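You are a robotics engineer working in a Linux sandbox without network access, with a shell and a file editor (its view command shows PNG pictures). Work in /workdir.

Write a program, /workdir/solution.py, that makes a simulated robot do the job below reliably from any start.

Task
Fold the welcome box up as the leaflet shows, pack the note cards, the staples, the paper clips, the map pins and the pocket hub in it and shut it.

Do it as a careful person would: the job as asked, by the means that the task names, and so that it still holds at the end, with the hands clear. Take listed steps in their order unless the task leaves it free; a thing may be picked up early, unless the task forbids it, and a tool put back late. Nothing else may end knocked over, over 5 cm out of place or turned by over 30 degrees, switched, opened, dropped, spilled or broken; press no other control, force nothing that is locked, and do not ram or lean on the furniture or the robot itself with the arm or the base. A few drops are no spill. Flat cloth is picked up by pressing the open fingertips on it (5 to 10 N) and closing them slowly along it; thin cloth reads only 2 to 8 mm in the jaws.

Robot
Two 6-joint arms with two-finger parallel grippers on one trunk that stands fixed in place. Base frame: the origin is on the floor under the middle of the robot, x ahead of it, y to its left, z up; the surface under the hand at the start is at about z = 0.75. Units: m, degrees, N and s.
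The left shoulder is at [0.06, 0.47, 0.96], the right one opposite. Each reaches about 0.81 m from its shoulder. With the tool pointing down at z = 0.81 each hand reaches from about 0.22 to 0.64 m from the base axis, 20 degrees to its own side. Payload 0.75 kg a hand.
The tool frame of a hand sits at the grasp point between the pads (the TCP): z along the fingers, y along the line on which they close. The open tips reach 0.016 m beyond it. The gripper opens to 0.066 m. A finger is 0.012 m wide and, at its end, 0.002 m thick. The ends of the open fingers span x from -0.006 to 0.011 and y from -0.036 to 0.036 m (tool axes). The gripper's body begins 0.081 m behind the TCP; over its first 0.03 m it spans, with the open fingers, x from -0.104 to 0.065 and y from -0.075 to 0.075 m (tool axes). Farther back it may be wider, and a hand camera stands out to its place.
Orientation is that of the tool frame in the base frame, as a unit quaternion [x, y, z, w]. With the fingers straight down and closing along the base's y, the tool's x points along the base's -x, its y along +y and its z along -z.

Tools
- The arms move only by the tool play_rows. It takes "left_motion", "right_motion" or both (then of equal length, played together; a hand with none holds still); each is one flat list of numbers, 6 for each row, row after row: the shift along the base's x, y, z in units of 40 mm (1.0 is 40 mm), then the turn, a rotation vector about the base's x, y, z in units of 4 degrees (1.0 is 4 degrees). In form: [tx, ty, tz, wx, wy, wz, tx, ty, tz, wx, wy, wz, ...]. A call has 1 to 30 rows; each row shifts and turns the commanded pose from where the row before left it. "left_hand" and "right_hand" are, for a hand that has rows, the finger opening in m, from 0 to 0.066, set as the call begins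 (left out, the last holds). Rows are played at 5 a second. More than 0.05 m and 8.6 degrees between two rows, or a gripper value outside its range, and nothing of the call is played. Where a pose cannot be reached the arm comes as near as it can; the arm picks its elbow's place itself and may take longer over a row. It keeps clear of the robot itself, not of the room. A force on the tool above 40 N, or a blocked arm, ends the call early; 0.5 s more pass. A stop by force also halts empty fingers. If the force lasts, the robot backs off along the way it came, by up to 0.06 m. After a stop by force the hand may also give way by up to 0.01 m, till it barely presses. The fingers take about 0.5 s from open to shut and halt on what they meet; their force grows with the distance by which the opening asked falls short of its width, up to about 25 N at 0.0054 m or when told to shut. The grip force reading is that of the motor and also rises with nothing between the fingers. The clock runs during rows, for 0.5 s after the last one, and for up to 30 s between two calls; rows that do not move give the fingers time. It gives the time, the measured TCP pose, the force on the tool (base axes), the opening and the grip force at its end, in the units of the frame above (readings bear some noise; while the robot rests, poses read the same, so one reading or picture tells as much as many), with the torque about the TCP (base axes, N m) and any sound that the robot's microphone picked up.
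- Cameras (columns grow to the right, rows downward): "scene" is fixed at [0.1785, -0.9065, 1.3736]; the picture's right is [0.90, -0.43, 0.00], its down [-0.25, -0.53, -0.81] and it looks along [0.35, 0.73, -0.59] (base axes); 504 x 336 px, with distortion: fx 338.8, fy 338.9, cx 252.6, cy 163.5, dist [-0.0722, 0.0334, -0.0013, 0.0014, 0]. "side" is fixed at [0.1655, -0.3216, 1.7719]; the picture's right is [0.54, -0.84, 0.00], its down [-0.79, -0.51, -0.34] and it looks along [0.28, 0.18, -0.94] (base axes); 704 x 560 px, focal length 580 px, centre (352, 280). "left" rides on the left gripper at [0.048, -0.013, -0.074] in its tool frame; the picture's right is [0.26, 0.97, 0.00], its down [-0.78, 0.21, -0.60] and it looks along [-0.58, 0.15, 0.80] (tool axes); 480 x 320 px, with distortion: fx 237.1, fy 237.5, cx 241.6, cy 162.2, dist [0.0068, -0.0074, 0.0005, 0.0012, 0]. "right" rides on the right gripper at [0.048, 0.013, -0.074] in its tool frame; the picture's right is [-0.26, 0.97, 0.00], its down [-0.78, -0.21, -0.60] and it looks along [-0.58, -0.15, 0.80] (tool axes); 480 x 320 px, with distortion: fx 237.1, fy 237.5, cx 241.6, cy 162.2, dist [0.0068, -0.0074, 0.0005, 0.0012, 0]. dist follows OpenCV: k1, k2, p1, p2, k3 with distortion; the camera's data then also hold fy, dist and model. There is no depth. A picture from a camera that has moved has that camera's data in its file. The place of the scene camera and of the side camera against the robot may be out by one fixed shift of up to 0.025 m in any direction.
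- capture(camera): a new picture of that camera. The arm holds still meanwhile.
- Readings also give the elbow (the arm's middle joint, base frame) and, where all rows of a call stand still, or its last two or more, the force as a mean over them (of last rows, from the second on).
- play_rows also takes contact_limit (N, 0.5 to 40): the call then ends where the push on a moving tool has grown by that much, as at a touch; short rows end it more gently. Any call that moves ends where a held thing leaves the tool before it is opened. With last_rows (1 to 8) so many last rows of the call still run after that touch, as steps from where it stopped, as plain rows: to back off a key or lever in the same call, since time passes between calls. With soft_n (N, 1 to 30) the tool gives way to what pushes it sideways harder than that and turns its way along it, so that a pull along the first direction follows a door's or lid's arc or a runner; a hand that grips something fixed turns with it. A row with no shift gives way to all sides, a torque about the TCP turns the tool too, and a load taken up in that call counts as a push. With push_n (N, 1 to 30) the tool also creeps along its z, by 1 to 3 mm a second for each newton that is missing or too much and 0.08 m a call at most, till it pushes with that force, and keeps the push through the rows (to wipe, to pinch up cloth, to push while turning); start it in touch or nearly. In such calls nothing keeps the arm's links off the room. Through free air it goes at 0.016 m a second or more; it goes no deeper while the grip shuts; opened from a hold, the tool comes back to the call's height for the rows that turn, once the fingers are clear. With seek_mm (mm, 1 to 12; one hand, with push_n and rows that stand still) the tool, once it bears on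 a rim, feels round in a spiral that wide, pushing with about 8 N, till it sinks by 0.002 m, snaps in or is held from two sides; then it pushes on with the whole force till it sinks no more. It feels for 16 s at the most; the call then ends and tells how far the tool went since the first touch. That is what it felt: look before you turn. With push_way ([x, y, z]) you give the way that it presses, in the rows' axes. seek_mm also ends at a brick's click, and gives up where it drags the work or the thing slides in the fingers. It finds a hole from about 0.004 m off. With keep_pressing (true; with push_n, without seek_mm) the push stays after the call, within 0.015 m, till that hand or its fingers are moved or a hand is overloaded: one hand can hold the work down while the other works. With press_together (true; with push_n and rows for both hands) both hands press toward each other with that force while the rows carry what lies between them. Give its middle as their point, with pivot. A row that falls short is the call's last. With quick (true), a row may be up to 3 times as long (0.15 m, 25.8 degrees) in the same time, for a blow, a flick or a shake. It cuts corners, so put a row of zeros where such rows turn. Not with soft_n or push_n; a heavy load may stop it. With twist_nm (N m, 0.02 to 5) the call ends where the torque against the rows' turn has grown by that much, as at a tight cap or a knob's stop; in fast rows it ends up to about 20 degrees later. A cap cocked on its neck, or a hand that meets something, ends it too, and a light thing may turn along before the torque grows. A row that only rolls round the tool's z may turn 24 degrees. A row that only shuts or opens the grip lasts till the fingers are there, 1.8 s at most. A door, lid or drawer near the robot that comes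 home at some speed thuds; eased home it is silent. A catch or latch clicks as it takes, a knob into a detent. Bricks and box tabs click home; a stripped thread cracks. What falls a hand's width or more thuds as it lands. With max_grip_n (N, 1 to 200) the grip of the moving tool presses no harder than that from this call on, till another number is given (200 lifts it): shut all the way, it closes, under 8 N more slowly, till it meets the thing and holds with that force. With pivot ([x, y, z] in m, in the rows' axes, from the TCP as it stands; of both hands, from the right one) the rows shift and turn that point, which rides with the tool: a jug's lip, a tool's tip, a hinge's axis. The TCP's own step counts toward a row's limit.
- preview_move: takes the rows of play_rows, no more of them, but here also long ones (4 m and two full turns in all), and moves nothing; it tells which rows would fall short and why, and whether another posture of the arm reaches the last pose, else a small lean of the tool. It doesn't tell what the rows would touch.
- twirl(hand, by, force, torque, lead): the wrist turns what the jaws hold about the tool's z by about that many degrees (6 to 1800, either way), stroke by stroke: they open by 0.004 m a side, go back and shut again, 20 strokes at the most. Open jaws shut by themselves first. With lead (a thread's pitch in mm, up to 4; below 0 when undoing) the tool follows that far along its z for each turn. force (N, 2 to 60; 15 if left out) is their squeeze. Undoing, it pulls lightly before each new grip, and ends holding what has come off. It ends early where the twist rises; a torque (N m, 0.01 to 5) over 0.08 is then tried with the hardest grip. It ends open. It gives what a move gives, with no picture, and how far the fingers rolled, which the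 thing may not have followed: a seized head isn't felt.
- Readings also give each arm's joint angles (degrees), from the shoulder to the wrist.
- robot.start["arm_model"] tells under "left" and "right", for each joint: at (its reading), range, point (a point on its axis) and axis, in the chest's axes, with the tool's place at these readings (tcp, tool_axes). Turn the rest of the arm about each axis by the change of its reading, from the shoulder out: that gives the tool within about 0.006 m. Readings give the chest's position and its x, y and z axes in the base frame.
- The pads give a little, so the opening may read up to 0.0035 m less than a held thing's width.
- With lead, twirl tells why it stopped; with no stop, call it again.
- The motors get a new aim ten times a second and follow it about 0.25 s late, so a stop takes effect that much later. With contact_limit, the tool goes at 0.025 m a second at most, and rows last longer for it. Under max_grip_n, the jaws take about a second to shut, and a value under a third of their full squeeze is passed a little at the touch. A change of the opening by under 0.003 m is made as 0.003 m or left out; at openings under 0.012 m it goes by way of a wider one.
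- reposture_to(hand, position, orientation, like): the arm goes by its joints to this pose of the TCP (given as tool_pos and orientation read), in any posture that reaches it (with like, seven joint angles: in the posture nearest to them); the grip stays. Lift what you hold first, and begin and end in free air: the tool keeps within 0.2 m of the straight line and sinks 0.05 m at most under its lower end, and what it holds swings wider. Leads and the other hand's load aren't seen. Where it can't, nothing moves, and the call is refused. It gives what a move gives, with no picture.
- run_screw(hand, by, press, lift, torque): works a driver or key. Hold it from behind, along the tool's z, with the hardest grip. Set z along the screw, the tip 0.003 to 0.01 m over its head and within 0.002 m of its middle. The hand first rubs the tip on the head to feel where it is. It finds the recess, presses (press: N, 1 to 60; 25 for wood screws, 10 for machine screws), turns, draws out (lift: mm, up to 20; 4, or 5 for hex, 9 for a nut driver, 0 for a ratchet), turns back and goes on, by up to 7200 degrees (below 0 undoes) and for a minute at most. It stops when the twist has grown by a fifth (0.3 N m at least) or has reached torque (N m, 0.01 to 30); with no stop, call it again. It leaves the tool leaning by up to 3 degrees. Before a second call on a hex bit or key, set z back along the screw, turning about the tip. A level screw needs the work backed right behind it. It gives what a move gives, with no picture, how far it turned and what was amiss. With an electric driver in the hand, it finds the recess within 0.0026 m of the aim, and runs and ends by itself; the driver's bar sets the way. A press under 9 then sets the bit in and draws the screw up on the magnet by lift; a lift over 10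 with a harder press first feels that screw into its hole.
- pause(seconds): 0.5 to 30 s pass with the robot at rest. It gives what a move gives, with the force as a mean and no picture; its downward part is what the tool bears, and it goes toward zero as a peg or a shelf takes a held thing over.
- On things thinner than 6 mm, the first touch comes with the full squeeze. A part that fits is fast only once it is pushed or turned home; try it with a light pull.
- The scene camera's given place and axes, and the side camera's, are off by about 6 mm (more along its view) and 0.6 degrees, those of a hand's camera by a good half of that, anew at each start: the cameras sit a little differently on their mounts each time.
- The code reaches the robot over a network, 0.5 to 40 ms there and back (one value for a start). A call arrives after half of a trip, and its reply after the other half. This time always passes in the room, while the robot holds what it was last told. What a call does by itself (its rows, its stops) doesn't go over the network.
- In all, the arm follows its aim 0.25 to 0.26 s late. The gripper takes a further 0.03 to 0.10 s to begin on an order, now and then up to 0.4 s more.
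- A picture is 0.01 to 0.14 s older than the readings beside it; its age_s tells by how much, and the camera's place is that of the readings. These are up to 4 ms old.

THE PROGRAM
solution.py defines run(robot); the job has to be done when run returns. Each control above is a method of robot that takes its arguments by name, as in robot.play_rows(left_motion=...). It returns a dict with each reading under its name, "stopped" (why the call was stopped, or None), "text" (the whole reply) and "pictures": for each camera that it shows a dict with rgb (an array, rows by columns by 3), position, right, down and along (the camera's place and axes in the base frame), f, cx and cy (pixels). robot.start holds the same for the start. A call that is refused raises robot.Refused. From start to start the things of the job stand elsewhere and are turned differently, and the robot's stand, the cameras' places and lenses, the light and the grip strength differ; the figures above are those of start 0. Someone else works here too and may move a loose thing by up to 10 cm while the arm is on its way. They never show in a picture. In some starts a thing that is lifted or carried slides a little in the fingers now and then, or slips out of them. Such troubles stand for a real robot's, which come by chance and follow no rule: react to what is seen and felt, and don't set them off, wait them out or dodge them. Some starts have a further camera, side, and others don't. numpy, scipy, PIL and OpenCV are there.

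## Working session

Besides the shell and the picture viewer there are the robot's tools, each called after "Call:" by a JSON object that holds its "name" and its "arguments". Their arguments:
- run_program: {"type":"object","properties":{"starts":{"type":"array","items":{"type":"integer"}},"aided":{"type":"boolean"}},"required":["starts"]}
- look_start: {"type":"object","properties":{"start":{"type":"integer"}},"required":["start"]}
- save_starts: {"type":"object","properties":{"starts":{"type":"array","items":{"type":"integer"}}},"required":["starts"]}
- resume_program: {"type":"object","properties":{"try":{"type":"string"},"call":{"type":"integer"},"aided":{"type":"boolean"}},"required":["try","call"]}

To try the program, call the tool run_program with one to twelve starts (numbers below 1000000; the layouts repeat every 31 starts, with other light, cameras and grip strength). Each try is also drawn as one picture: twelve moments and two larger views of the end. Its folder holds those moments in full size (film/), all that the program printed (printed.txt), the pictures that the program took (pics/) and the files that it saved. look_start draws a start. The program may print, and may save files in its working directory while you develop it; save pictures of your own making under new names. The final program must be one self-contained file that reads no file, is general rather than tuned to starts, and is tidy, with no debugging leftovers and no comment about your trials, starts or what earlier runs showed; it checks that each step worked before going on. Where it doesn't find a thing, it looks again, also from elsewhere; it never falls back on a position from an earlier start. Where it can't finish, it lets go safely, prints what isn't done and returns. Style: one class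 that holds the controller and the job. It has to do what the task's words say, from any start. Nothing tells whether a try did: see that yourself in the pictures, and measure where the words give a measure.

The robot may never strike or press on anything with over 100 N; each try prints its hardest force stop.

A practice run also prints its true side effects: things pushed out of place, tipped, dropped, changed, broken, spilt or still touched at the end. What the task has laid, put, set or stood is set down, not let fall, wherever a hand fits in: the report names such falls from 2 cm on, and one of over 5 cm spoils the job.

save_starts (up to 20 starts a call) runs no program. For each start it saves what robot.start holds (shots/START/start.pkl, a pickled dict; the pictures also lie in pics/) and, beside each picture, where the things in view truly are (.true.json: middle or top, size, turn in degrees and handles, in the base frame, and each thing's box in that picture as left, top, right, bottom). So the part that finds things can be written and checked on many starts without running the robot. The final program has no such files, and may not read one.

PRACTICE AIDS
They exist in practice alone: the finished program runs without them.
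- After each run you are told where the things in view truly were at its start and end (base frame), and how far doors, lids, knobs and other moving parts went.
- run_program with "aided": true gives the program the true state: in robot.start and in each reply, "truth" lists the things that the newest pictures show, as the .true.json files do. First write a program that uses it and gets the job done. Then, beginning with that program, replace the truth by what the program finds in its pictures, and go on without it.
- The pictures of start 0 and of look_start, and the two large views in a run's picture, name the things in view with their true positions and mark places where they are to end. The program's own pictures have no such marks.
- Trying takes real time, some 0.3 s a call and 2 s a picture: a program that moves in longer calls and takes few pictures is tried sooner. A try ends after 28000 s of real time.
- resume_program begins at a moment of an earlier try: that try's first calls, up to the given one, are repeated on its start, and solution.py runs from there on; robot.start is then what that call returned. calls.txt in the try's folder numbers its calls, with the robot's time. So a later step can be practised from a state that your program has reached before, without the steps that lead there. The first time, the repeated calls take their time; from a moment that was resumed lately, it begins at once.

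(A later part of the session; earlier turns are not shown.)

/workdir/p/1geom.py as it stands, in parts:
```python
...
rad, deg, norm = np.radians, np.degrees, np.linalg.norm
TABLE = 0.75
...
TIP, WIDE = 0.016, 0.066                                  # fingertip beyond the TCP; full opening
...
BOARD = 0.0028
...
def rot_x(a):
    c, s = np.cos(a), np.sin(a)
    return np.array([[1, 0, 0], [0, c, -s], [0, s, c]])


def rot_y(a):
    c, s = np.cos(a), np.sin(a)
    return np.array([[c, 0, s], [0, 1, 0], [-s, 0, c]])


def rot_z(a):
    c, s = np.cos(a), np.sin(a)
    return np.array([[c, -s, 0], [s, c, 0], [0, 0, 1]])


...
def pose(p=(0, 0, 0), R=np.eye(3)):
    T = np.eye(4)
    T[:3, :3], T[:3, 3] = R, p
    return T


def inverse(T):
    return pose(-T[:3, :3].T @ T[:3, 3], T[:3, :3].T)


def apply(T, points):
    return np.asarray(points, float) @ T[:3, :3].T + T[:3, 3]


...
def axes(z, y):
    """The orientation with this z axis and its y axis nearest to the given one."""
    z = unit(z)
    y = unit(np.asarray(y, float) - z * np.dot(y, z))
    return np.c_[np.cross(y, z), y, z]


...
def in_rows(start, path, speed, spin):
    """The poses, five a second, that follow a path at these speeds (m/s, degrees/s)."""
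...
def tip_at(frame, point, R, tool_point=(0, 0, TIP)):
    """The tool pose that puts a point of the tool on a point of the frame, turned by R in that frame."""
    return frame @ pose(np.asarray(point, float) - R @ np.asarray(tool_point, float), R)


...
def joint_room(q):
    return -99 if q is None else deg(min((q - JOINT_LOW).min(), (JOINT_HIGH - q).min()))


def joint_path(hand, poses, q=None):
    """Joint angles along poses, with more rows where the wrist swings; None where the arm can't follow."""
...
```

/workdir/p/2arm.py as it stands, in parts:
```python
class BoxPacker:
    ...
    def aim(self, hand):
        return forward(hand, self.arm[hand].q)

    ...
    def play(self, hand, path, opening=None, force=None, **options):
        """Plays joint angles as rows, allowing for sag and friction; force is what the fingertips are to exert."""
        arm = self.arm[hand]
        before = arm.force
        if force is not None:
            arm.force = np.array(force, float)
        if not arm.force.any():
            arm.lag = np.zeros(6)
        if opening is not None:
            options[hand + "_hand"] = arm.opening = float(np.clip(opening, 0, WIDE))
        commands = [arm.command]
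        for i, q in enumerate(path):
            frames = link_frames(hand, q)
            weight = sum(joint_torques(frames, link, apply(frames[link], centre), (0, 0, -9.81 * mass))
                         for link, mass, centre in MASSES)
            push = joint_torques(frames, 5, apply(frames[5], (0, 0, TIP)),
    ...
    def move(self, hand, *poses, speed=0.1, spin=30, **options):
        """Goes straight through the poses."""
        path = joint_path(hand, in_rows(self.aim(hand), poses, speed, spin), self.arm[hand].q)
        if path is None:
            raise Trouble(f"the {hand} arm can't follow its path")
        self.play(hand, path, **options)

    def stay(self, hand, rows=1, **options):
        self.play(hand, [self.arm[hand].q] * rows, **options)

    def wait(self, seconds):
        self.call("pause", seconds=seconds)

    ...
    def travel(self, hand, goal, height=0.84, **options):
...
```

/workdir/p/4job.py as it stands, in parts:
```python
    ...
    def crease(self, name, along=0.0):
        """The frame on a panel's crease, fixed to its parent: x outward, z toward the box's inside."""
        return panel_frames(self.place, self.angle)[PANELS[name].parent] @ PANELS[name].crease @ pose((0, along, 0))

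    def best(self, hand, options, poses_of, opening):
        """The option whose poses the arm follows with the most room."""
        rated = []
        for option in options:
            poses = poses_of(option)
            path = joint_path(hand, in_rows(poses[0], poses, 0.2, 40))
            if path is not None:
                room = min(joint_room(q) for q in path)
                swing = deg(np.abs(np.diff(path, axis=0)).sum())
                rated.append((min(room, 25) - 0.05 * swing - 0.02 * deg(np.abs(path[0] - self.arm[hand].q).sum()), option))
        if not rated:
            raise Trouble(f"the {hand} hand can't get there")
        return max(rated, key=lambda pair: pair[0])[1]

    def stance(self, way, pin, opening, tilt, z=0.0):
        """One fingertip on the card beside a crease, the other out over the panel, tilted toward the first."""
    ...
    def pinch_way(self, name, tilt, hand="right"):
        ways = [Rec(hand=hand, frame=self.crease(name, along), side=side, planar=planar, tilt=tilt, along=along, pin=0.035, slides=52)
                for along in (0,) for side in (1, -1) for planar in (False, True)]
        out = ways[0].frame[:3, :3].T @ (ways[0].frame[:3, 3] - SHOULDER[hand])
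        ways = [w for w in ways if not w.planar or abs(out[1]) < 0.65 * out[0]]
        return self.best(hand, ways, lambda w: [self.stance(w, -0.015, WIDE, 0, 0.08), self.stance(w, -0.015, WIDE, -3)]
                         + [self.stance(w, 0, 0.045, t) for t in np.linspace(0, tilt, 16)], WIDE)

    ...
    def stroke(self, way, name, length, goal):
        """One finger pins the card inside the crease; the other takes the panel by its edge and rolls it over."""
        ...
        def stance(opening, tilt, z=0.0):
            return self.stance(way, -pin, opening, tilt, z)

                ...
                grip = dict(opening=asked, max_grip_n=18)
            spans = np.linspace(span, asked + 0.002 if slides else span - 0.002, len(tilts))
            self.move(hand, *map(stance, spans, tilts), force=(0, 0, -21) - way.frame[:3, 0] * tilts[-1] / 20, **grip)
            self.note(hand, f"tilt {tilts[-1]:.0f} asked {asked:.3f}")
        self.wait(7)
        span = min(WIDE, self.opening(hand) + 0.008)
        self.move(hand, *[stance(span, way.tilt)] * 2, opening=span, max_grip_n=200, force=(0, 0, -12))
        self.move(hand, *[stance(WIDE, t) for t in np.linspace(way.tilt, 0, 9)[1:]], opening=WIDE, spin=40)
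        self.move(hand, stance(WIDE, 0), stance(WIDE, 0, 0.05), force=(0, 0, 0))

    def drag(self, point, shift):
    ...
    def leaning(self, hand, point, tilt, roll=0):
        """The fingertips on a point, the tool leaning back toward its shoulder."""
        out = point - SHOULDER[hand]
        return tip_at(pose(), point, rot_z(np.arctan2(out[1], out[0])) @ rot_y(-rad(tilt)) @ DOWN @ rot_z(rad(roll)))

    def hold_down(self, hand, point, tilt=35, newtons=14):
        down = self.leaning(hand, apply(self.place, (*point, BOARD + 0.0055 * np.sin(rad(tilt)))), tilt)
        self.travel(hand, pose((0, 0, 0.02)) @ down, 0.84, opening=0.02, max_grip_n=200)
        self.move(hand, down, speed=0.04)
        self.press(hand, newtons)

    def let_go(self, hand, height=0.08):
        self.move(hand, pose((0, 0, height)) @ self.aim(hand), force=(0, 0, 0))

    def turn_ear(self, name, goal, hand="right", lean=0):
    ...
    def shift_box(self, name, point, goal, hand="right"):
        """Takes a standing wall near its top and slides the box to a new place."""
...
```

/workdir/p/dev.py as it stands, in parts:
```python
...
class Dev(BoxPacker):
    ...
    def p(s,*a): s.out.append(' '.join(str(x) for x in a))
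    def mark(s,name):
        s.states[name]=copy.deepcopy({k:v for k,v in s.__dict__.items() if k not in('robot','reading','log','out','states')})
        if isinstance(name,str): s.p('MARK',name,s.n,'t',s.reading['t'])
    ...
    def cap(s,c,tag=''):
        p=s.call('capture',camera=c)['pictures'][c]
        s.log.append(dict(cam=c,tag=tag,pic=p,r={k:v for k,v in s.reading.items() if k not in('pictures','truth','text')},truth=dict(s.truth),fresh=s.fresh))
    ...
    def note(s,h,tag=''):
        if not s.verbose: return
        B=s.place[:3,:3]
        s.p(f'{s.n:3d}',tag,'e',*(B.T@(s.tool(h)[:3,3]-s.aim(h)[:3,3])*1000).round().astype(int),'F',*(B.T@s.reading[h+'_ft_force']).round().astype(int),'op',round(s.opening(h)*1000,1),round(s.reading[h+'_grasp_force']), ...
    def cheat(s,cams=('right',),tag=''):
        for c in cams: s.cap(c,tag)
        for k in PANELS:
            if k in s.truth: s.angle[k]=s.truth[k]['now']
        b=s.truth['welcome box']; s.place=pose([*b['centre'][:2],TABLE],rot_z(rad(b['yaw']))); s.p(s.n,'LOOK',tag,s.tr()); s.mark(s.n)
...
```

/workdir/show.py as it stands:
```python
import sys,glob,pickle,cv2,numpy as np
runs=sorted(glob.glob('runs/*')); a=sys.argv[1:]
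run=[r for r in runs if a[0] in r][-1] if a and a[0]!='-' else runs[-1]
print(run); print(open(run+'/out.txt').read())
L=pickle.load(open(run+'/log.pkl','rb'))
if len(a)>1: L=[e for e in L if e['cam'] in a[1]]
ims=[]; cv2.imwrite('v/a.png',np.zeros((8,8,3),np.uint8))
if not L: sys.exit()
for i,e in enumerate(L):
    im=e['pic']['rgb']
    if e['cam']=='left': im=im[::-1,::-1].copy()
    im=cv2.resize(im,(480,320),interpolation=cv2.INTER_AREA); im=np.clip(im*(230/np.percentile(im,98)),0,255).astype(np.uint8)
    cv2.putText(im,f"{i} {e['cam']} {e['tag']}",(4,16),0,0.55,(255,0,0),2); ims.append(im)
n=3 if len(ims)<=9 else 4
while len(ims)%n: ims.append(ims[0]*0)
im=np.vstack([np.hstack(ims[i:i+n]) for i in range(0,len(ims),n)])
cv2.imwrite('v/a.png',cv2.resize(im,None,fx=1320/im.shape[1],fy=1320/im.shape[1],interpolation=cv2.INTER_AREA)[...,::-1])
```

Call:
{"name": "resume_program", "arguments": {"try": "063_start29", "call": 329, "aided": true}}

```text
start 29: the program ran to its end; ended at 642 s after 23 calls; force stops 0; side effects: none; picture: runs/065_start29/film.png
truly, at the start (base frame, m): welcome box middle [0.407, -0.18, 0.751], turned 160.0 degrees; note cards middle [0.367, 0.118, 0.763], turned 119.0 degrees; welcome box inside top [0.406, -0.181, 0.753], turned 160.0 degrees; staples middle [0.456, 0.13, 0.762], turned -156.0 degrees; paper clips middle [0.426, 0.189, 0.764], turned -151.0 degrees; map pins middle [0.545, 0.169, 0.764], turned -158.0 degrees; pocket hub middle [0.514, 0.229, 0.762], turned -152.0 degrees; welcome box right front ear middle [0.326, -0.036, 0.751], turned to -0.0 degrees (shut 90.0, open 0.0); welcome box right side middle [0.289, -0.137, 0.751], turned to 0.0 degrees (shut 90.0, open 0.0); welcome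 box right back ear middle [0.253, -0.235, 0.751], turned to 0.0 degrees (shut 90.0, open 0.0); welcome box front wall middle [0.443, -0.08, 0.751], turned to -0.0 degrees (shut 90.0, open 0.0); goods tray middle [0.455, 0.161, 0.754], turned 116.0 degrees; welcome box wall top middle [0.452, -0.055, 0.751], turned to -0.0 degrees (shut 90.0, open 0.0); welcome box inner wall middle [0.462, -0.029, 0.751], turned to -0.0 degrees (shut 90.0, open 0.0); welcome box back wall middle [0.37, -0.279, 0.751], turned to -0.0 degrees (shut 90.0, open 0.0); welcome box right lid wing middle [0.226, -0.337, 0.751], turned to 0.0 degrees (shut 90.0, open 0.0)
truly, at the end (base frame, m): welcome box middle [0.396, -0.189, 0.751], turned 160.0 degrees; note cards middle [0.367, 0.118, 0.763], turned 119.0 degrees; welcome box inside top [0.395, -0.191, 0.753], turned 160.0 degrees; staples middle [0.456, 0.13, 0.762], turned -156.0 degrees; paper clips middle [0.426, 0.189, 0.764], turned -151.0 degrees; map pins middle [0.545, 0.169, 0.764], turned -158.0 degrees; pocket hub middle [0.514, 0.229, 0.762], turned -152.0 degrees; welcome box wall top middle [0.422, -0.116, 0.799], turned to 92.6 degrees (shut 90.0, open 0.0); welcome box front wall middle [0.423, -0.112, 0.776], turned to 89.4 degrees (shut 90.0, open 0.0); welcome box inner wall middle [0.421, -0.119, 0.776], turned to 86.6 degrees (shut 90.0, open 0.0); welcome box left side middle [0.491, -0.224, 0.776], turned to 89.6 degrees (shut 90.0, open 0.0); welcome box right side middle [0.3, -0.155, 0.776], turned to 89.7 degrees (shut 90.0, open 0.0); welcome box left back ear middle [0.439, -0.289, 0.776], turned to 88.0 degrees (shut 90.0, open 0.0); welcome box right back ear middle [0.299, -0.239, 0.776], turned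 to 88.5 degrees (shut 90.0, open 0.0); welcome box back wall middle [0.36, -0.289, 0.751], turned to -0.0 degrees (shut 90.0, open 0.0); goods tray middle [0.455, 0.161, 0.754], turned 116.0 degrees
truly, parts that move: welcome box right front ear turns from 90 (shut) to 0 (open) degrees: -0 at the start, -0 to 89.6 on the way, 89.6 at the end; welcome box right side turns from 90 (shut) to 0 (open) degrees: 0 at the start, 0 to 89.9 on the way, 89.7 at the end; welcome box right back ear turns from 90 (shut) to 0 (open) degrees: 0 at the start, 0 to 88.6 on the way, 88.5 at the end; welcome box front wall turns from 90 (shut) to 0 (open) degrees: -0 at the start, -0 to 89.6 on the way, 89.4 at the end; welcome box wall top turns from 90 (shut) to 0 (open) degrees: -0 at the start, -0 to 92.6 on the way, 92.6 at the end; welcome box inner wall turns from 90 (shut) to 0 (open) degrees: -0 at the start, -0 to 102.4 on the way, 86.6 at the end; welcome box back wall turns from 90 (shut) to 0 (open) degrees: -0 at the start, -0 to -0 on the way, -0 at the end; welcome box right lid wing turns from 90 (shut) to 0 (open) degrees: 0 at the start, 0 to 0 on the way, 0 at the end
```

```bash
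cd /workdir; python3 show.py
```

```text
runs/065_start29
334 LOOK  box 0.401 -0.183 160  wt=78 iw=101
[ 36.81    14.3453 135.7913   0.     -20.1367   0.    ] [ 44.3032  39.3732  73.5672   0.      67.0595 -25.6968]
340 NOTE heard : click, click
341 10 e -1 0 0 F 0 1 5 op 19.7 0 box 0.401 -0.183 160  wt=81 iw=98
343 down 16 e -2 0 0 F 0 0 14 op 19.7 0 box 0.401 -0.183 160 
345 down 22 e -2 0 -1 F 0 1 20 op 19.7 0 box 0.401 -0.183 160  wt=89 iw=90
347 down 28 e -2 0 -1 F 0 0 24 op 19.7 0 box 0.401 -0.183 160  wt=92 iw=88
349 wait e -2 0 -2 F 0 0 26 op 19.7 0 box 0.401 -0.183 160 
352 LOOK  box 0.396 -0.189 160 
real 36 calls 352
```

```bash
cd /workdir
python3 - <<'EOF'
s=open('p/2arm.py').read()
s=s.replace("""        if not arm.force.any():
            arm.lag""","""        if not before.any():
            arm.lag""")
open('p/2arm.py','w').write(s)
s=open('p/4job.py').read()
s=s.replace("""        self.move(hand, pose((0, 0, height)) @ self.aim(hand), force=(0, 0, 0))
""","""        self.move(hand, *[pose((0, 0, z)) @ self.aim(hand) for z in (0.0005, 0.001, 0.0015, 0.002, 0.003, 0.006, 0.012, height)],
                  force=(0, 0, 0))
""")
s=s.replace("""        self.move(hand, stance(WIDE, 0), stance(WIDE, 0, 0.05), force=(0, 0, 0))
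""","""        self.note(hand, "untilted")
        self.let_go(hand, 0.055)
""")
open('p/4job.py','w').write(s)
EOF
cat > p/x.py <<'EOF'
STATE=('065_start29',352)
def job(d):
    d.shift_box('right side',0.02,pose((0.41,-0.16,TABLE),rot_z(rad(182)))); d.cheat(('left','side'))
    for w in ('right lid wing','left lid wing'):
        way=d.pinch_way(w,50)
        for k in range(4):
            d.stroke(way,w,.0402,130); d.cheat(('right',))
            if d.angle[w]>68: break
EOF
./mk
```

```text
(no output)
```

Call:
{"name": "resume_program", "arguments": {"try": "065_start29", "call": 352, "aided": true}}

```text
start 29: the program ran to its end; ended at 806 s after 82 calls; force stops 0; side effects: none; picture: runs/066_start29/film.png
truly, at the start (base frame, m): welcome box middle [0.407, -0.18, 0.751], turned 160.0 degrees; note cards middle [0.367, 0.118, 0.763], turned 119.0 degrees; welcome box inside top [0.406, -0.181, 0.753], turned 160.0 degrees; staples middle [0.456, 0.13, 0.762], turned -156.0 degrees; paper clips middle [0.426, 0.189, 0.764], turned -151.0 degrees; map pins middle [0.545, 0.169, 0.764], turned -158.0 degrees; pocket hub middle [0.514, 0.229, 0.762], turned -152.0 degrees; welcome box right front ear middle [0.326, -0.036, 0.751], turned to -0.0 degrees (shut 90.0, open 0.0); welcome box right side middle [0.289, -0.137, 0.751], turned to 0.0 degrees (shut 90.0, open 0.0); welcome box right back ear middle [0.253, -0.235, 0.751], turned to 0.0 degrees (shut 90.0, open 0.0); welcome box front wall middle [0.443, -0.08, 0.751], turned to -0.0 degrees (shut 90.0, open 0.0); goods tray middle [0.455, 0.161, 0.754], turned 116.0 degrees; welcome box wall top middle [0.452, -0.055, 0.751], turned to -0.0 degrees (shut 90.0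, open 0.0); welcome box inner wall middle [0.462, -0.029, 0.751], turned to -0.0 degrees (shut 90.0, open 0.0); welcome box back wall middle [0.37, -0.279, 0.751], turned to -0.0 degrees (shut 90.0, open 0.0); welcome box right lid wing middle [0.226, -0.337, 0.751], turned to 0.0 degrees (shut 90.0, open 0.0)
truly, at the end (base frame, m): welcome box middle [0.394, -0.162, 0.752], turned 179.0 degrees; note cards middle [0.367, 0.118, 0.763], turned 119.0 degrees; welcome box inside top [0.394, -0.164, 0.753], turned 179.0 degrees; staples middle [0.456, 0.13, 0.762], turned -156.0 degrees; paper clips middle [0.426, 0.189, 0.764], turned -151.0 degrees; map pins middle [0.545, 0.169, 0.764], turned -158.0 degrees; pocket hub middle [0.514, 0.229, 0.762], turned -152.0 degrees; welcome box left lid wing middle [0.492, -0.373, 0.77], turned to 80.2 degrees (shut 90.0, open 0.0); welcome box lid middle [0.392, -0.369, 0.751], turned to 0.0 degrees (shut 90.0, open 0.0); welcome box lid flap middle [0.392, -0.441, 0.771], turned to 102.5 degrees (shut 90.0, open 0.0); welcome box left back ear middle [0.468, -0.242, 0.776], turned to 87.9 degrees (shut 90.0, open 0.0); welcome box back wall middle [0.393, -0.268, 0.752], turned to -0.0 degrees (shut 90.0, open 0.0); box leaflet middle [0.687, -0.4, 0.883], turned -87.0 degrees; welcome box right lid wing middle [0.289, -0.371, 0.769], turned to 69.4 degrees (shut 90.0, open 0.0); welcome box left side middle [0.496, -0.163, 0.776], turned to 89.6 degrees (shut 90.0, open 0.0); welcome box right back ear middle [0.319, -0.241, 0.775], turned to 88.4 degrees (shut 90.0, open 0.0)
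truly, parts that move: welcome box right front ear turns from 90 (shut) to 0 (open) degrees: -0 at the start, -0 to 89.6 on the way, 89.6 at the end; welcome box right side turns from 90 (shut) to 0 (open) degrees: 0 at the start, 0 to 90 on the way, 90 at the end; welcome box right back ear turns from 90 (shut) to 0 (open) degrees: 0 at the start, 0 to 88.6 on the way, 88.4 at the end; welcome box front wall turns from 90 (shut) to 0 (open) degrees: -0 at the start, -0 to 89.6 on the way, 89.4 at the end; welcome box wall top turns from 90 (shut) to 0 (open) degrees: -0 at the start, -0 to 92.6 on the way, 92.6 at the end; welcome box inner wall turns from 90 (shut) to 0 (open) degrees: -0 at the start, -0 to 102.4 on the way, 86.6 at the end; welcome box back wall turns from 90 (shut) to 0 (open) degrees: -0 at the start, -0.1 to -0 on the way, -0 at the end; welcome box right lid wing turns from 90 (shut) to 0 (open) degrees: 0 at the start, 0 to 118.8 on the way, 69.4 at the end
```

```bash
cd /workdir; python3 show.py
```

```text
runs/066_start29
360 LOOK  box 0.411 -0.163 -178 
366 closed pin 0.019 e 3 0 0 F 5 0 25 op 57.5 9 box 0.409 -0.163 -179  lf=102
367 tilt 12 asked 0.039 e 4 0 0 F 9 1 27 op 56.1 10 box 0.409 -0.163 -179  rlw=23
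368 tilt 25 asked 0.039 e 4 0 0 F 10 2 26 op 53.7 8 box 0.409 -0.163 -179  rlw=41
369 tilt 38 asked 0.039 e 3 0 -1 F 12 0 26 op 50.3 8 box 0.409 -0.163 -179  rlw=58
370 tilt 50 asked 0.039 e 3 0 -1 F 13 1 26 op 45.6 7 box 0.409 -0.163 -179  rlw=76
373 untilted e 0 0 1 F 0 0 10 op 66.0 0 box 0.413 -0.162 -179  rlw=43
375 LOOK  box 0.413 -0.163 -179 
381 closed pin 0.019 e -2 -1 0 F 1 2 21 op 40.8 3 box 0.412 -0.162 -179  rlw=50
382 tilt 12 asked 0.027 e -4 -1 -1 F 0 0 17 op 27.2 2 box 0.412 -0.162 -179  rlw=82
383 tilt 25 asked 0.027 e 2 0 0 F 10 1 27 op 24.8 0 box 0.412 -0.162 -179  rlw=97
384 tilt 38 asked 0.027 e 2 -1 0 F 13 2 31 op 23.5 0 box 0.412 -0.162 -179  rlw=109
385 tilt 50 asked 0.027 e 2 -1 0 F 14 2 33 op 22.8 0 box 0.412 -0.162 -179  rlw=119
388 untilted e -3 -1 0 F -3 1 9 op 66.0 0 box 0.415 -0.162 -179  rlw=70
390 LOOK  box 0.414 -0.163 -179 
396 closed pin 0.019 e -3 1 1 F -10 -1 15 op 57.5 9 box 0.415 -0.163 -179 
397 tilt 12 asked 0.039 e 3 2 0 F -10 1 17 op 55.8 9 box 0.41 -0.163 -179  llw=22
398 tilt 25 asked 0.039 e 3 2 0 F -6 -1 21 op 53.7 9 box 0.409 -0.163 -179  llw=39
399 tilt 38 asked 0.039 e 2 2 -2 F -9 0 18 op 43.5 8 box 0.405 -0.162 -180  llw=48
400 tilt 50 asked 0.039 e 1 2 0 F -8 -1 25 op 40.1 4 box 0.402 -0.162 -180  llw=58
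403 untilted e 3 1 0 F 0 1 10 op 65.3 0 box 0.399 -0.163 -180  llw=31
405 LOOK  box 0.398 -0.163 -180 
411 closed pin 0.019 e -1 0 0 F -5 -1 22 op 54.4 8 box 0.398 -0.163 -180  llw=33
412 tilt 12 asked 0.032 e 1 0 0 F -6 0 21 op 50.3 9 box 0.398 -0.163 -180  llw=53
413 tilt 25 asked 0.032 e 1 0 -1 F -6 -2 15 op 39.8 6 box 0.397 -0.162 180  llw=72
414 tilt 38 asked 0.032 e 0 1 -2 F -4 1 23 op 31.3 0 box 0.396 -0.162 180  llw=93
415 tilt 50 asked 0.032 e -2 0 0 F -10 -1 25 op 30.3 0 box 0.396 -0.162 180  llw=103
418 untilted e -1 0 1 F 0 1 12 op 65.3 0 box 0.395 -0.162 180  llw=60
420 LOOK  box 0.394 -0.162 180 
425 closed pin 0.035 e -1 0 0 F -1 -1 21 op 61.2 0 box 0.394 -0.162 180 
426 tilt 12 asked 0.041 e -1 0 0 F -6 -1 18 op 40.1 0 box 0.394 -0.162 180  llw=88
427 tilt 25 asked 0.037 e 0 -1 0 F -4 -3 19 op 36.4 0 box 0.394 -0.162 180  llw=104
428 tilt 38 asked 0.032 e 0 0 -1 F -5 1 22 op 30.6 0 box 0.394 -0.162 180  llw=119
429 tilt 50 asked 0.026 e 0 -1 -2 F -4 -2 29 op 23.5 0 box 0.394 -0.162 180  llw=136
432 untilted e -1 -1 1 F 1 0 11 op 65.6 0 box 0.394 -0.162 180  llw=80
434 LOOK  box 0.394 -0.162 179 
real 176 calls 434
```

```bash
cd /workdir
python3 - <<'EOF'
s=open('p/4job.py').read()
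s=s.replace('''    def best(self, hand, options, poses_of, opening):
        """The option whose poses the arm follows with the most room."""
        rated = []
        for option in options:
            poses = poses_of(option)
            path = joint_path(hand, in_rows(poses[0], poses, 0.2, 40))
            if path is not None:
                room = min(joint_room(q) for q in path)
                swing = deg(np.abs(np.diff(path, axis=0)).sum())
                rated.append((min(room, 25) - 0.05 * swing - 0.02 * deg(np.abs(path[0] - self.arm[hand].q).sum()), option))
''','''    def best(self, hand, options, poses_of, opening):
        """The option whose poses the arm follows with the most room."""
        rated = []
        for option in options:
            poses = poses_of(option)
            path = joint_path(hand, in_rows(poses[0], poses, 0.2, 40))
            if path is not None:
                room = min(joint_room(q) for q in path)
                swing = deg(np.abs(np.diff(path, axis=0)).sum())
                rated.append((min(room, 25) - 0.05 * swing - 0.02 * deg(np.abs(path[0] - self.arm[hand].q).sum())
                              + 2000 * min(0.01, self.room(hand, path, opening)), option))
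''')
s=s.replace('''    def hold_down(self, hand, point, tilt=35, newtons=14):
        down = self.leaning(hand, apply(self.place, (*point, BOARD + 0.0055 * np.sin(rad(tilt)))), tilt)
''','''    def hold_down(self, hand, point, tilts=(35,), newtons=14, rolls=(0,)):
        poses = [self.leaning(hand, apply(self.place, point) + (0, 0, 0.0055 * np.sin(rad(tilt))), tilt, roll)
                 for tilt in tilts for roll in rolls]
        down = self.best(hand, poses, lambda T: [pose((0, 0, 0.05)) @ T, T], 0.02)
''')
s+='''
    def lift_lid(self, wing, hand="right"):
        hinge = self.crease("back wall")
        frame = self.crease(wing) @ pose(R=rot_y(-rad(self.angle[wing])))
        at = apply(inverse(hinge) @ frame, (0.022, 0, 0)) + (0.015, 0, 0)
        R0 = hinge[:3, :3].T @ frame[:3, :3]

        def held(side, a, z=0.0):
            return tip_at(hinge, rot_y(-rad(a)) @ at, rot_y(-rad(0.5 * a)) @ R0 @ axes((-1, 0, 0), (0, 0, side))) @ pose((0, 0, -z))

        side = self.best(hand, (1, -1), lambda s: [held(s, a) for a in np.linspace(0, 55, 5)], 0)
        self.travel(hand, held(side, 0, 0.035), 0.84, opening=0.026, max_grip_n=200)
        self.move(hand, held(side, 0), speed=0.06)
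        self.stay(hand, opening=0)
        for angles in np.array_split(np.linspace(0, 55, 12), 3):
            self.move(hand, *[held(side, a) for a in angles], speed=0.07)
            self.cap('left'); self.note(hand, f"lift {angles[-1]} room {self.room(hand, [self.arm[hand].q], 0):.3f}")
        self.wait(5)
        self.move(hand, *[held(side, a) for a in np.linspace(55, 32, 5)])
        self.stay(hand, opening=0.025)
        self.move(hand, held(side, 32, 0.05))

    def on_lid(self, way, wall, lid, along, tilt, off=0.0):
        """The fingertips on the outside of the lid, this far from its crease."""
        a, b = rad(wall), rad(wall + lid)
        point = 0.0475 * np.array([np.cos(a), 0, np.sin(a)]) + rot_y(-b) @ (along, 0, -BOARD / 2 - off - 0.0055 * abs(np.sin(b + rad(tilt))))
        return tip_at(self.crease("back wall", way.along), point, rot_y(rad(tilt)) @ rot_x(rad(way.lean)) @ axes((0, 0, -1), (0, way.side, 0)))

    def sweep_lid(self, steps, hand="right"):
        ways = [Rec(side=side, lean=lean, along=0) for side in (1, -1) for lean in (0, 15, -15)]
        way = self.best(hand, ways, lambda w: [self.on_lid(w, *step) for step in steps], 0.012)
        self.travel(hand, self.on_lid(way, *steps[0]), 0.9, opening=0.012, max_grip_n=200)
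        for step in steps[1:]:
            self.move(hand, self.on_lid(way, *step), speed=0.05)
            self.cap('left'); self.note(hand, f"sweep {np.round(step, 3)} room {self.room(hand, [self.arm[hand].q], 0):.3f} L{self.reading['left_ft_force']}")
            self.mark(self.n)
        return way
'''
open('p/4job.py','w').write(s)
EOF
cat > p/x.py <<'EOF'
STATE=('066_start29',434)
def job(d):
    d.shift_box('right side',0.02,pose((0.39,-0.12,TABLE),rot_z(rad(182)))); d.cheat(('left','side'))
    d.travel('right',d.leaning('right',np.array([0.3,-0.36,0.86]),0))
    d.hold_down('left',(0.03,0.0,BOARD),(10,15,20,25,30,35),14,(0,180)); d.cheat(('left',)); d.p(deg(d.arm['left'].q),d.room('left',[d.arm['left'].q],0.02))
    d.lift_lid('right lid wing'); d.cheat(('left','side'))
    b,l=d.angle['back wall'],d.angle['lid']
    steps=[(b,l,0.185,75,0.025),(b,l,0.13,75,0.012)]+[(w,l+(w-b)/5,a,t) for w,a,t in zip(np.linspace(b,92,7),np.linspace(.13,.10,7),np.linspace(75,55,7))]
    way=d.sweep_lid(steps)
    d.wait(6)
    d.move('right',*[d.on_lid(way,*s) for s in steps[:2:-1]]); d.cheat(('left','side'))
EOF
./mk
```

```text
(no output)
```

Call:
{"name": "resume_program", "arguments": {"try": "066_start29", "call": 434, "aided": true}}

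```text
start 29: the program ran to its end; ended at 861 s after 31 calls; force stops 1, the hardest at 45 N; side effects: kit box right side is still touched; picture: runs/067_start29/film.png
truly, at the start (base frame, m): welcome box middle [0.407, -0.18, 0.751], turned 160.0 degrees; note cards middle [0.367, 0.118, 0.763], turned 119.0 degrees; welcome box inside top [0.406, -0.181, 0.753], turned 160.0 degrees; staples middle [0.456, 0.13, 0.762], turned -156.0 degrees; paper clips middle [0.426, 0.189, 0.764], turned -151.0 degrees; map pins middle [0.545, 0.169, 0.764], turned -158.0 degrees; pocket hub middle [0.514, 0.229, 0.762], turned -152.0 degrees; welcome box right front ear middle [0.326, -0.036, 0.751], turned to -0.0 degrees (shut 90.0, open 0.0); welcome box right side middle [0.289, -0.137, 0.751], turned to 0.0 degrees (shut 90.0, open 0.0); welcome box right back ear middle [0.253, -0.235, 0.751], turned to 0.0 degrees (shut 90.0, open 0.0); welcome box front wall middle [0.443, -0.08, 0.751], turned to -0.0 degrees (shut 90.0, open 0.0); goods tray middle [0.455, 0.161, 0.754], turned 116.0 degrees; welcome box wall top middle [0.452, -0.055, 0.751], turned to -0.0 degrees (shut 90.0, open 0.0); welcome box inner wall middle [0.462, -0.029, 0.751], turned to -0.0 degrees (shut 90.0, open 0.0); welcome box back wall middle [0.37, -0.279, 0.751], turned to -0.0 degrees (shut 90.0, open 0.0); welcome box right lid wing middle [0.226, -0.337, 0.751], turned to 0.0 degrees (shut 90.0, open 0.0)
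truly, at the end (base frame, m): welcome box middle [0.414, -0.132, 0.751], turned 175.0 degrees; note cards middle [0.367, 0.118, 0.763], turned 119.0 degrees; welcome box inside top [0.414, -0.133, 0.753], turned 175.0 degrees; staples middle [0.456, 0.13, 0.762], turned -156.0 degrees; paper clips middle [0.426, 0.189, 0.764], turned -151.0 degrees; map pins middle [0.545, 0.169, 0.764], turned -158.0 degrees; pocket hub middle [0.514, 0.229, 0.762], turned -152.0 degrees; welcome box right side middle [0.313, -0.123, 0.776], turned to 89.9 degrees (shut 90.0, open 0.0); welcome box lid flap middle [0.39, -0.401, 0.809], turned to 102.5 degrees (shut 90.0, open 0.0); welcome box inner wall middle [0.42, -0.057, 0.776], turned to 86.6 degrees (shut 90.0, open 0.0); welcome box wall top middle [0.421, -0.053, 0.799], turned to 92.5 degrees (shut 90.0, open 0.0); welcome box right back ear middle [0.333, -0.204, 0.776], turned to 88.4 degrees (shut 90.0, open 0.0); welcome box lid middle [0.396, -0.335, 0.776], turned to -1.4 degrees (shut 90.0, open 0.0); welcome box back wall middle [0.405, -0.236, 0.757], turned to 12.4 degrees (shut 90.0, open 0.0); welcome box left lid wing middle [0.496, -0.343, 0.795], turned to 80.1 degrees (shut 90.0, open 0.0); welcome box left side middle [0.515, -0.14, 0.776], turned to 89.6 degrees (shut 90.0, open 0.0)
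truly, parts that move: welcome box right front ear turns from 90 (shut) to 0 (open) degrees: -0 at the start, -0 to -0 on the way, -0 at the end; welcome box right side turns from 90 (shut) to 0 (open) degrees: 0 at the start, 0 to 90 on the way, 89.9 at the end; welcome box right back ear turns from 90 (shut) to 0 (open) degrees: 0 at the start, 0 to 88.5 on the way, 88.4 at the end; welcome box front wall turns from 90 (shut) to 0 (open) degrees: -0 at the start, -0 to 89.4 on the way, 89.4 at the end; welcome box wall top turns from 90 (shut) to 0 (open) degrees: -0 at the start, -0 to 92.6 on the way, 92.5 at the end; welcome box inner wall turns from 90 (shut) to 0 (open) degrees: -0 at the start, -0 to 86.6 on the way, 86.6 at the end; welcome box back wall turns from 90 (shut) to 0 (open) degrees: -0 at the start, -0.1 to 39.8 on the way, 12.4 at the end; welcome box right lid wing turns from 90 (shut) to 0 (open) degrees: 0 at the start, 0 to 118.8 on the way, 67.2 at the end
```

```bash
cd /workdir; python3 show.py
```

```text
runs/067_start29
442 LOOK  box 0.391 -0.122 -179  lfe=90
448 LOOK  box 0.391 -0.122 -179 
[-63.0692  61.0715  48.8644   0.      45.0642  -0.    ] 0.005285817197984494
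453 lift 15.0 room 0.002 e 0 3 -2 F 0 1 -6 op 1.7 33 box 0.391 -0.121 -179 tilt4 bw=6 l=-2
455 lift 35.0 room 0.038 e 2 8 -3 F 2 7 -2 op 2.0 33 box 0.391 -0.121 -180 tilt4 bw=22 rlw=71 l=2
457 lift 55.0 room 0.036 e 1 8 -3 F 3 8 -1 op 2.4 33 box 0.398 -0.116 178 tilt4 bw=40
463 LOOK  box 0.414 -0.132 175  bw=12 rlw=67
465 STOP stopped in row 25 (right hand): the force on the tool passed its limit at 45 N (the readings are from after the stop); the commanded pose is now the measured one
465 NOTE stopped in row 25 (right hand) : the force on the tool passed its limit at 45 N (the readings are from after the stop); the commanded pose is now the measured one
ile "solution.py", line 682, in sweep_lid
    self.travel(hand, self.on_lid(way, *steps[0]), 0.9, opening=0.012, max_grip_n=200)
    ~~~~~~~~~~~^^^^^^^^^^^^^^^^^^^^^^^^^^^^^^^^^^^^^^^^^^^^^^^^^^^^^^^^^^^^^^^^^^^^^^^
  File "solution.py", line 437, in travel
    self.play(hand, up + over[1:-1] + down, **options)
    ~~~~~~~~~^^^^^^^^^^^^^^^^^^^^^^^^^^^^^^^^^^^^^^^^^
  File "solution.py", line 363, in play
    raise Trouble(f"the {hand} arm stopped: {reply['stopped'] or 'a row fell short'}")
<run_path>.Trouble: the right arm stopped: stopped in row 25 (right hand): the force on the tool passed its limit at 45 N (the readings are from after the stop); the commanded pose is now the measured one

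real 47 calls 465
```

View /workdir/runs/067_start29/film.png

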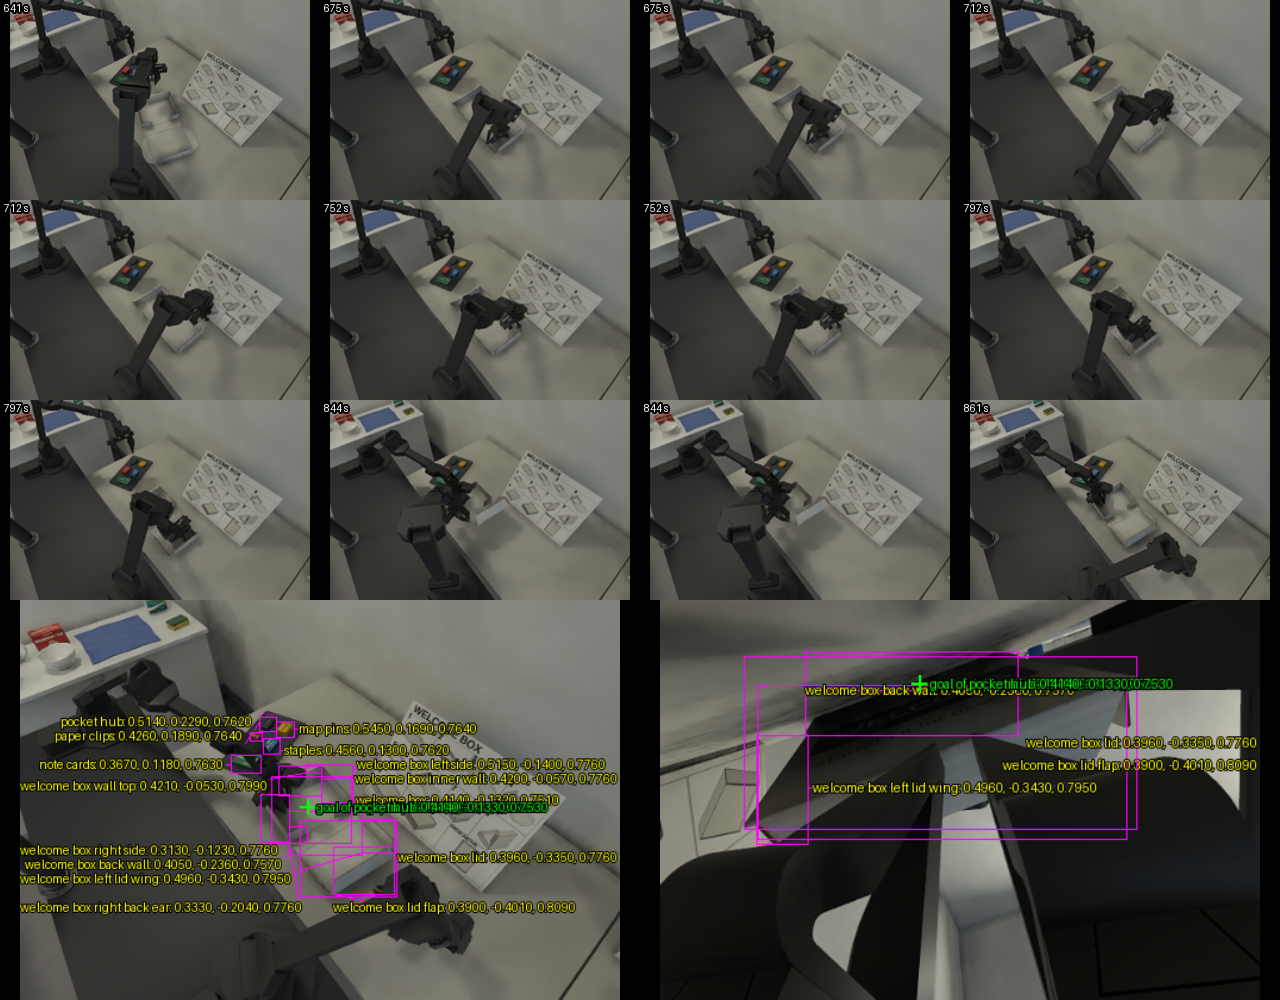

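```bash
cd /workdir; python3 - <<'EOF'
import pickle
L=pickle.load(open('runs/067_start29/log.pkl','rb'))
for e in L:
    r=e['r']; b=e['truth']['welcome box']
    print(e['cam'],r['t'],r['left_tool_pos'],r['left_ft_force'],r['left_moment'],r['right_tool_pos'],r['right_ft_force'],b['centre'],b['tilt'])
EOF
grep -n "" runs/067_start29/calls.txt | sed -n 445,468p | cut -c1-160
```

```text
left 815.7 [0.4057, 0.0842, 0.9776] [3.3, -3.0, 0.3] [0.03, 0.03, 0.02] [0.2892, -0.1432, 0.8343] [1.0, 0.2, -2.2] [0.391, -0.122, 0.752] 0
side 815.7 [0.4057, 0.0842, 0.9776] [3.3, -3.0, 0.3] [0.03, 0.03, 0.02] [0.2892, -0.1432, 0.8343] [1.0, 0.2, -2.2] [0.391, -0.122, 0.752] 0
left 827.2 [0.3515, -0.1162, 0.776] [0.2, -1.0, 2.0] [0.04, 0.0, 0.03] [0.3008, -0.3586, 0.8763] [2.8, 1.7, -1.2] [0.391, -0.122, 0.752] 0
left 836.0 [0.3507, -0.1152, 0.7741] [-0.6, 0.2, 7.7] [0.15, -0.02, 0.06] [0.2824, -0.3514, 0.822] [0.4, -0.6, -5.9] [0.391, -0.121, 0.758] 4
left 837.5 [0.3512, -0.1149, 0.774] [-0.6, 1.0, 7.8] [0.1, -0.04, 0.08] [0.28, -0.3243, 0.8646] [-2.2, -7.1, -2.2] [0.391, -0.121, 0.758] 4
left 838.9 [0.3577, -0.1118, 0.7742] [1.4, -0.2, 4.6] [0.11, -0.03, 0.06] [0.28, -0.2797, 0.8955] [-2.6, -8.3, -1.0] [0.398, -0.116, 0.757] 4
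left 848.1 [0.3574, -0.1124, 0.7745] [1.3, -0.1, 0.5] [-0.03, -0.04, 0.03] [0.2645, -0.309, 0.9061] [-0.1, -0.7, -2.3] [0.414, -0.132, 0.751] 0
side 848.1 [0.3574, -0.1124, 0.7745] [1.3, -0.1, 0.5] [-0.03, -0.04, 0.03] [0.2645, -0.309, 0.9061] [-0.1, -0.7, -2.3] [0.414, -0.132, 0.751] 0
445:445 825.3 s play_rows
446:446 826.2 s play_rows
447:447 827.2 s play_rows
448:448 827.2 s capture
449:449 831.6 s play_rows
450:450 833.4 s play_rows
451:451 834.3 s play_rows
452:452 836.0 s play_rows
453:453 836.1 s capture
454:454 837.5 s play_rows
455:455 837.6 s capture
456:456 838.9 s play_rows
457:457 838.9 s capture
458:458 844.5 s pause
459:459 846.0 s play_rows
460:460 847.0 s play_rows
461:461 848.1 s play_rows
462:462 848.2 s capture
463:463 848.2 s capture
464:464 855.4 s play_rows
465:465 861.1 s play_rows
```

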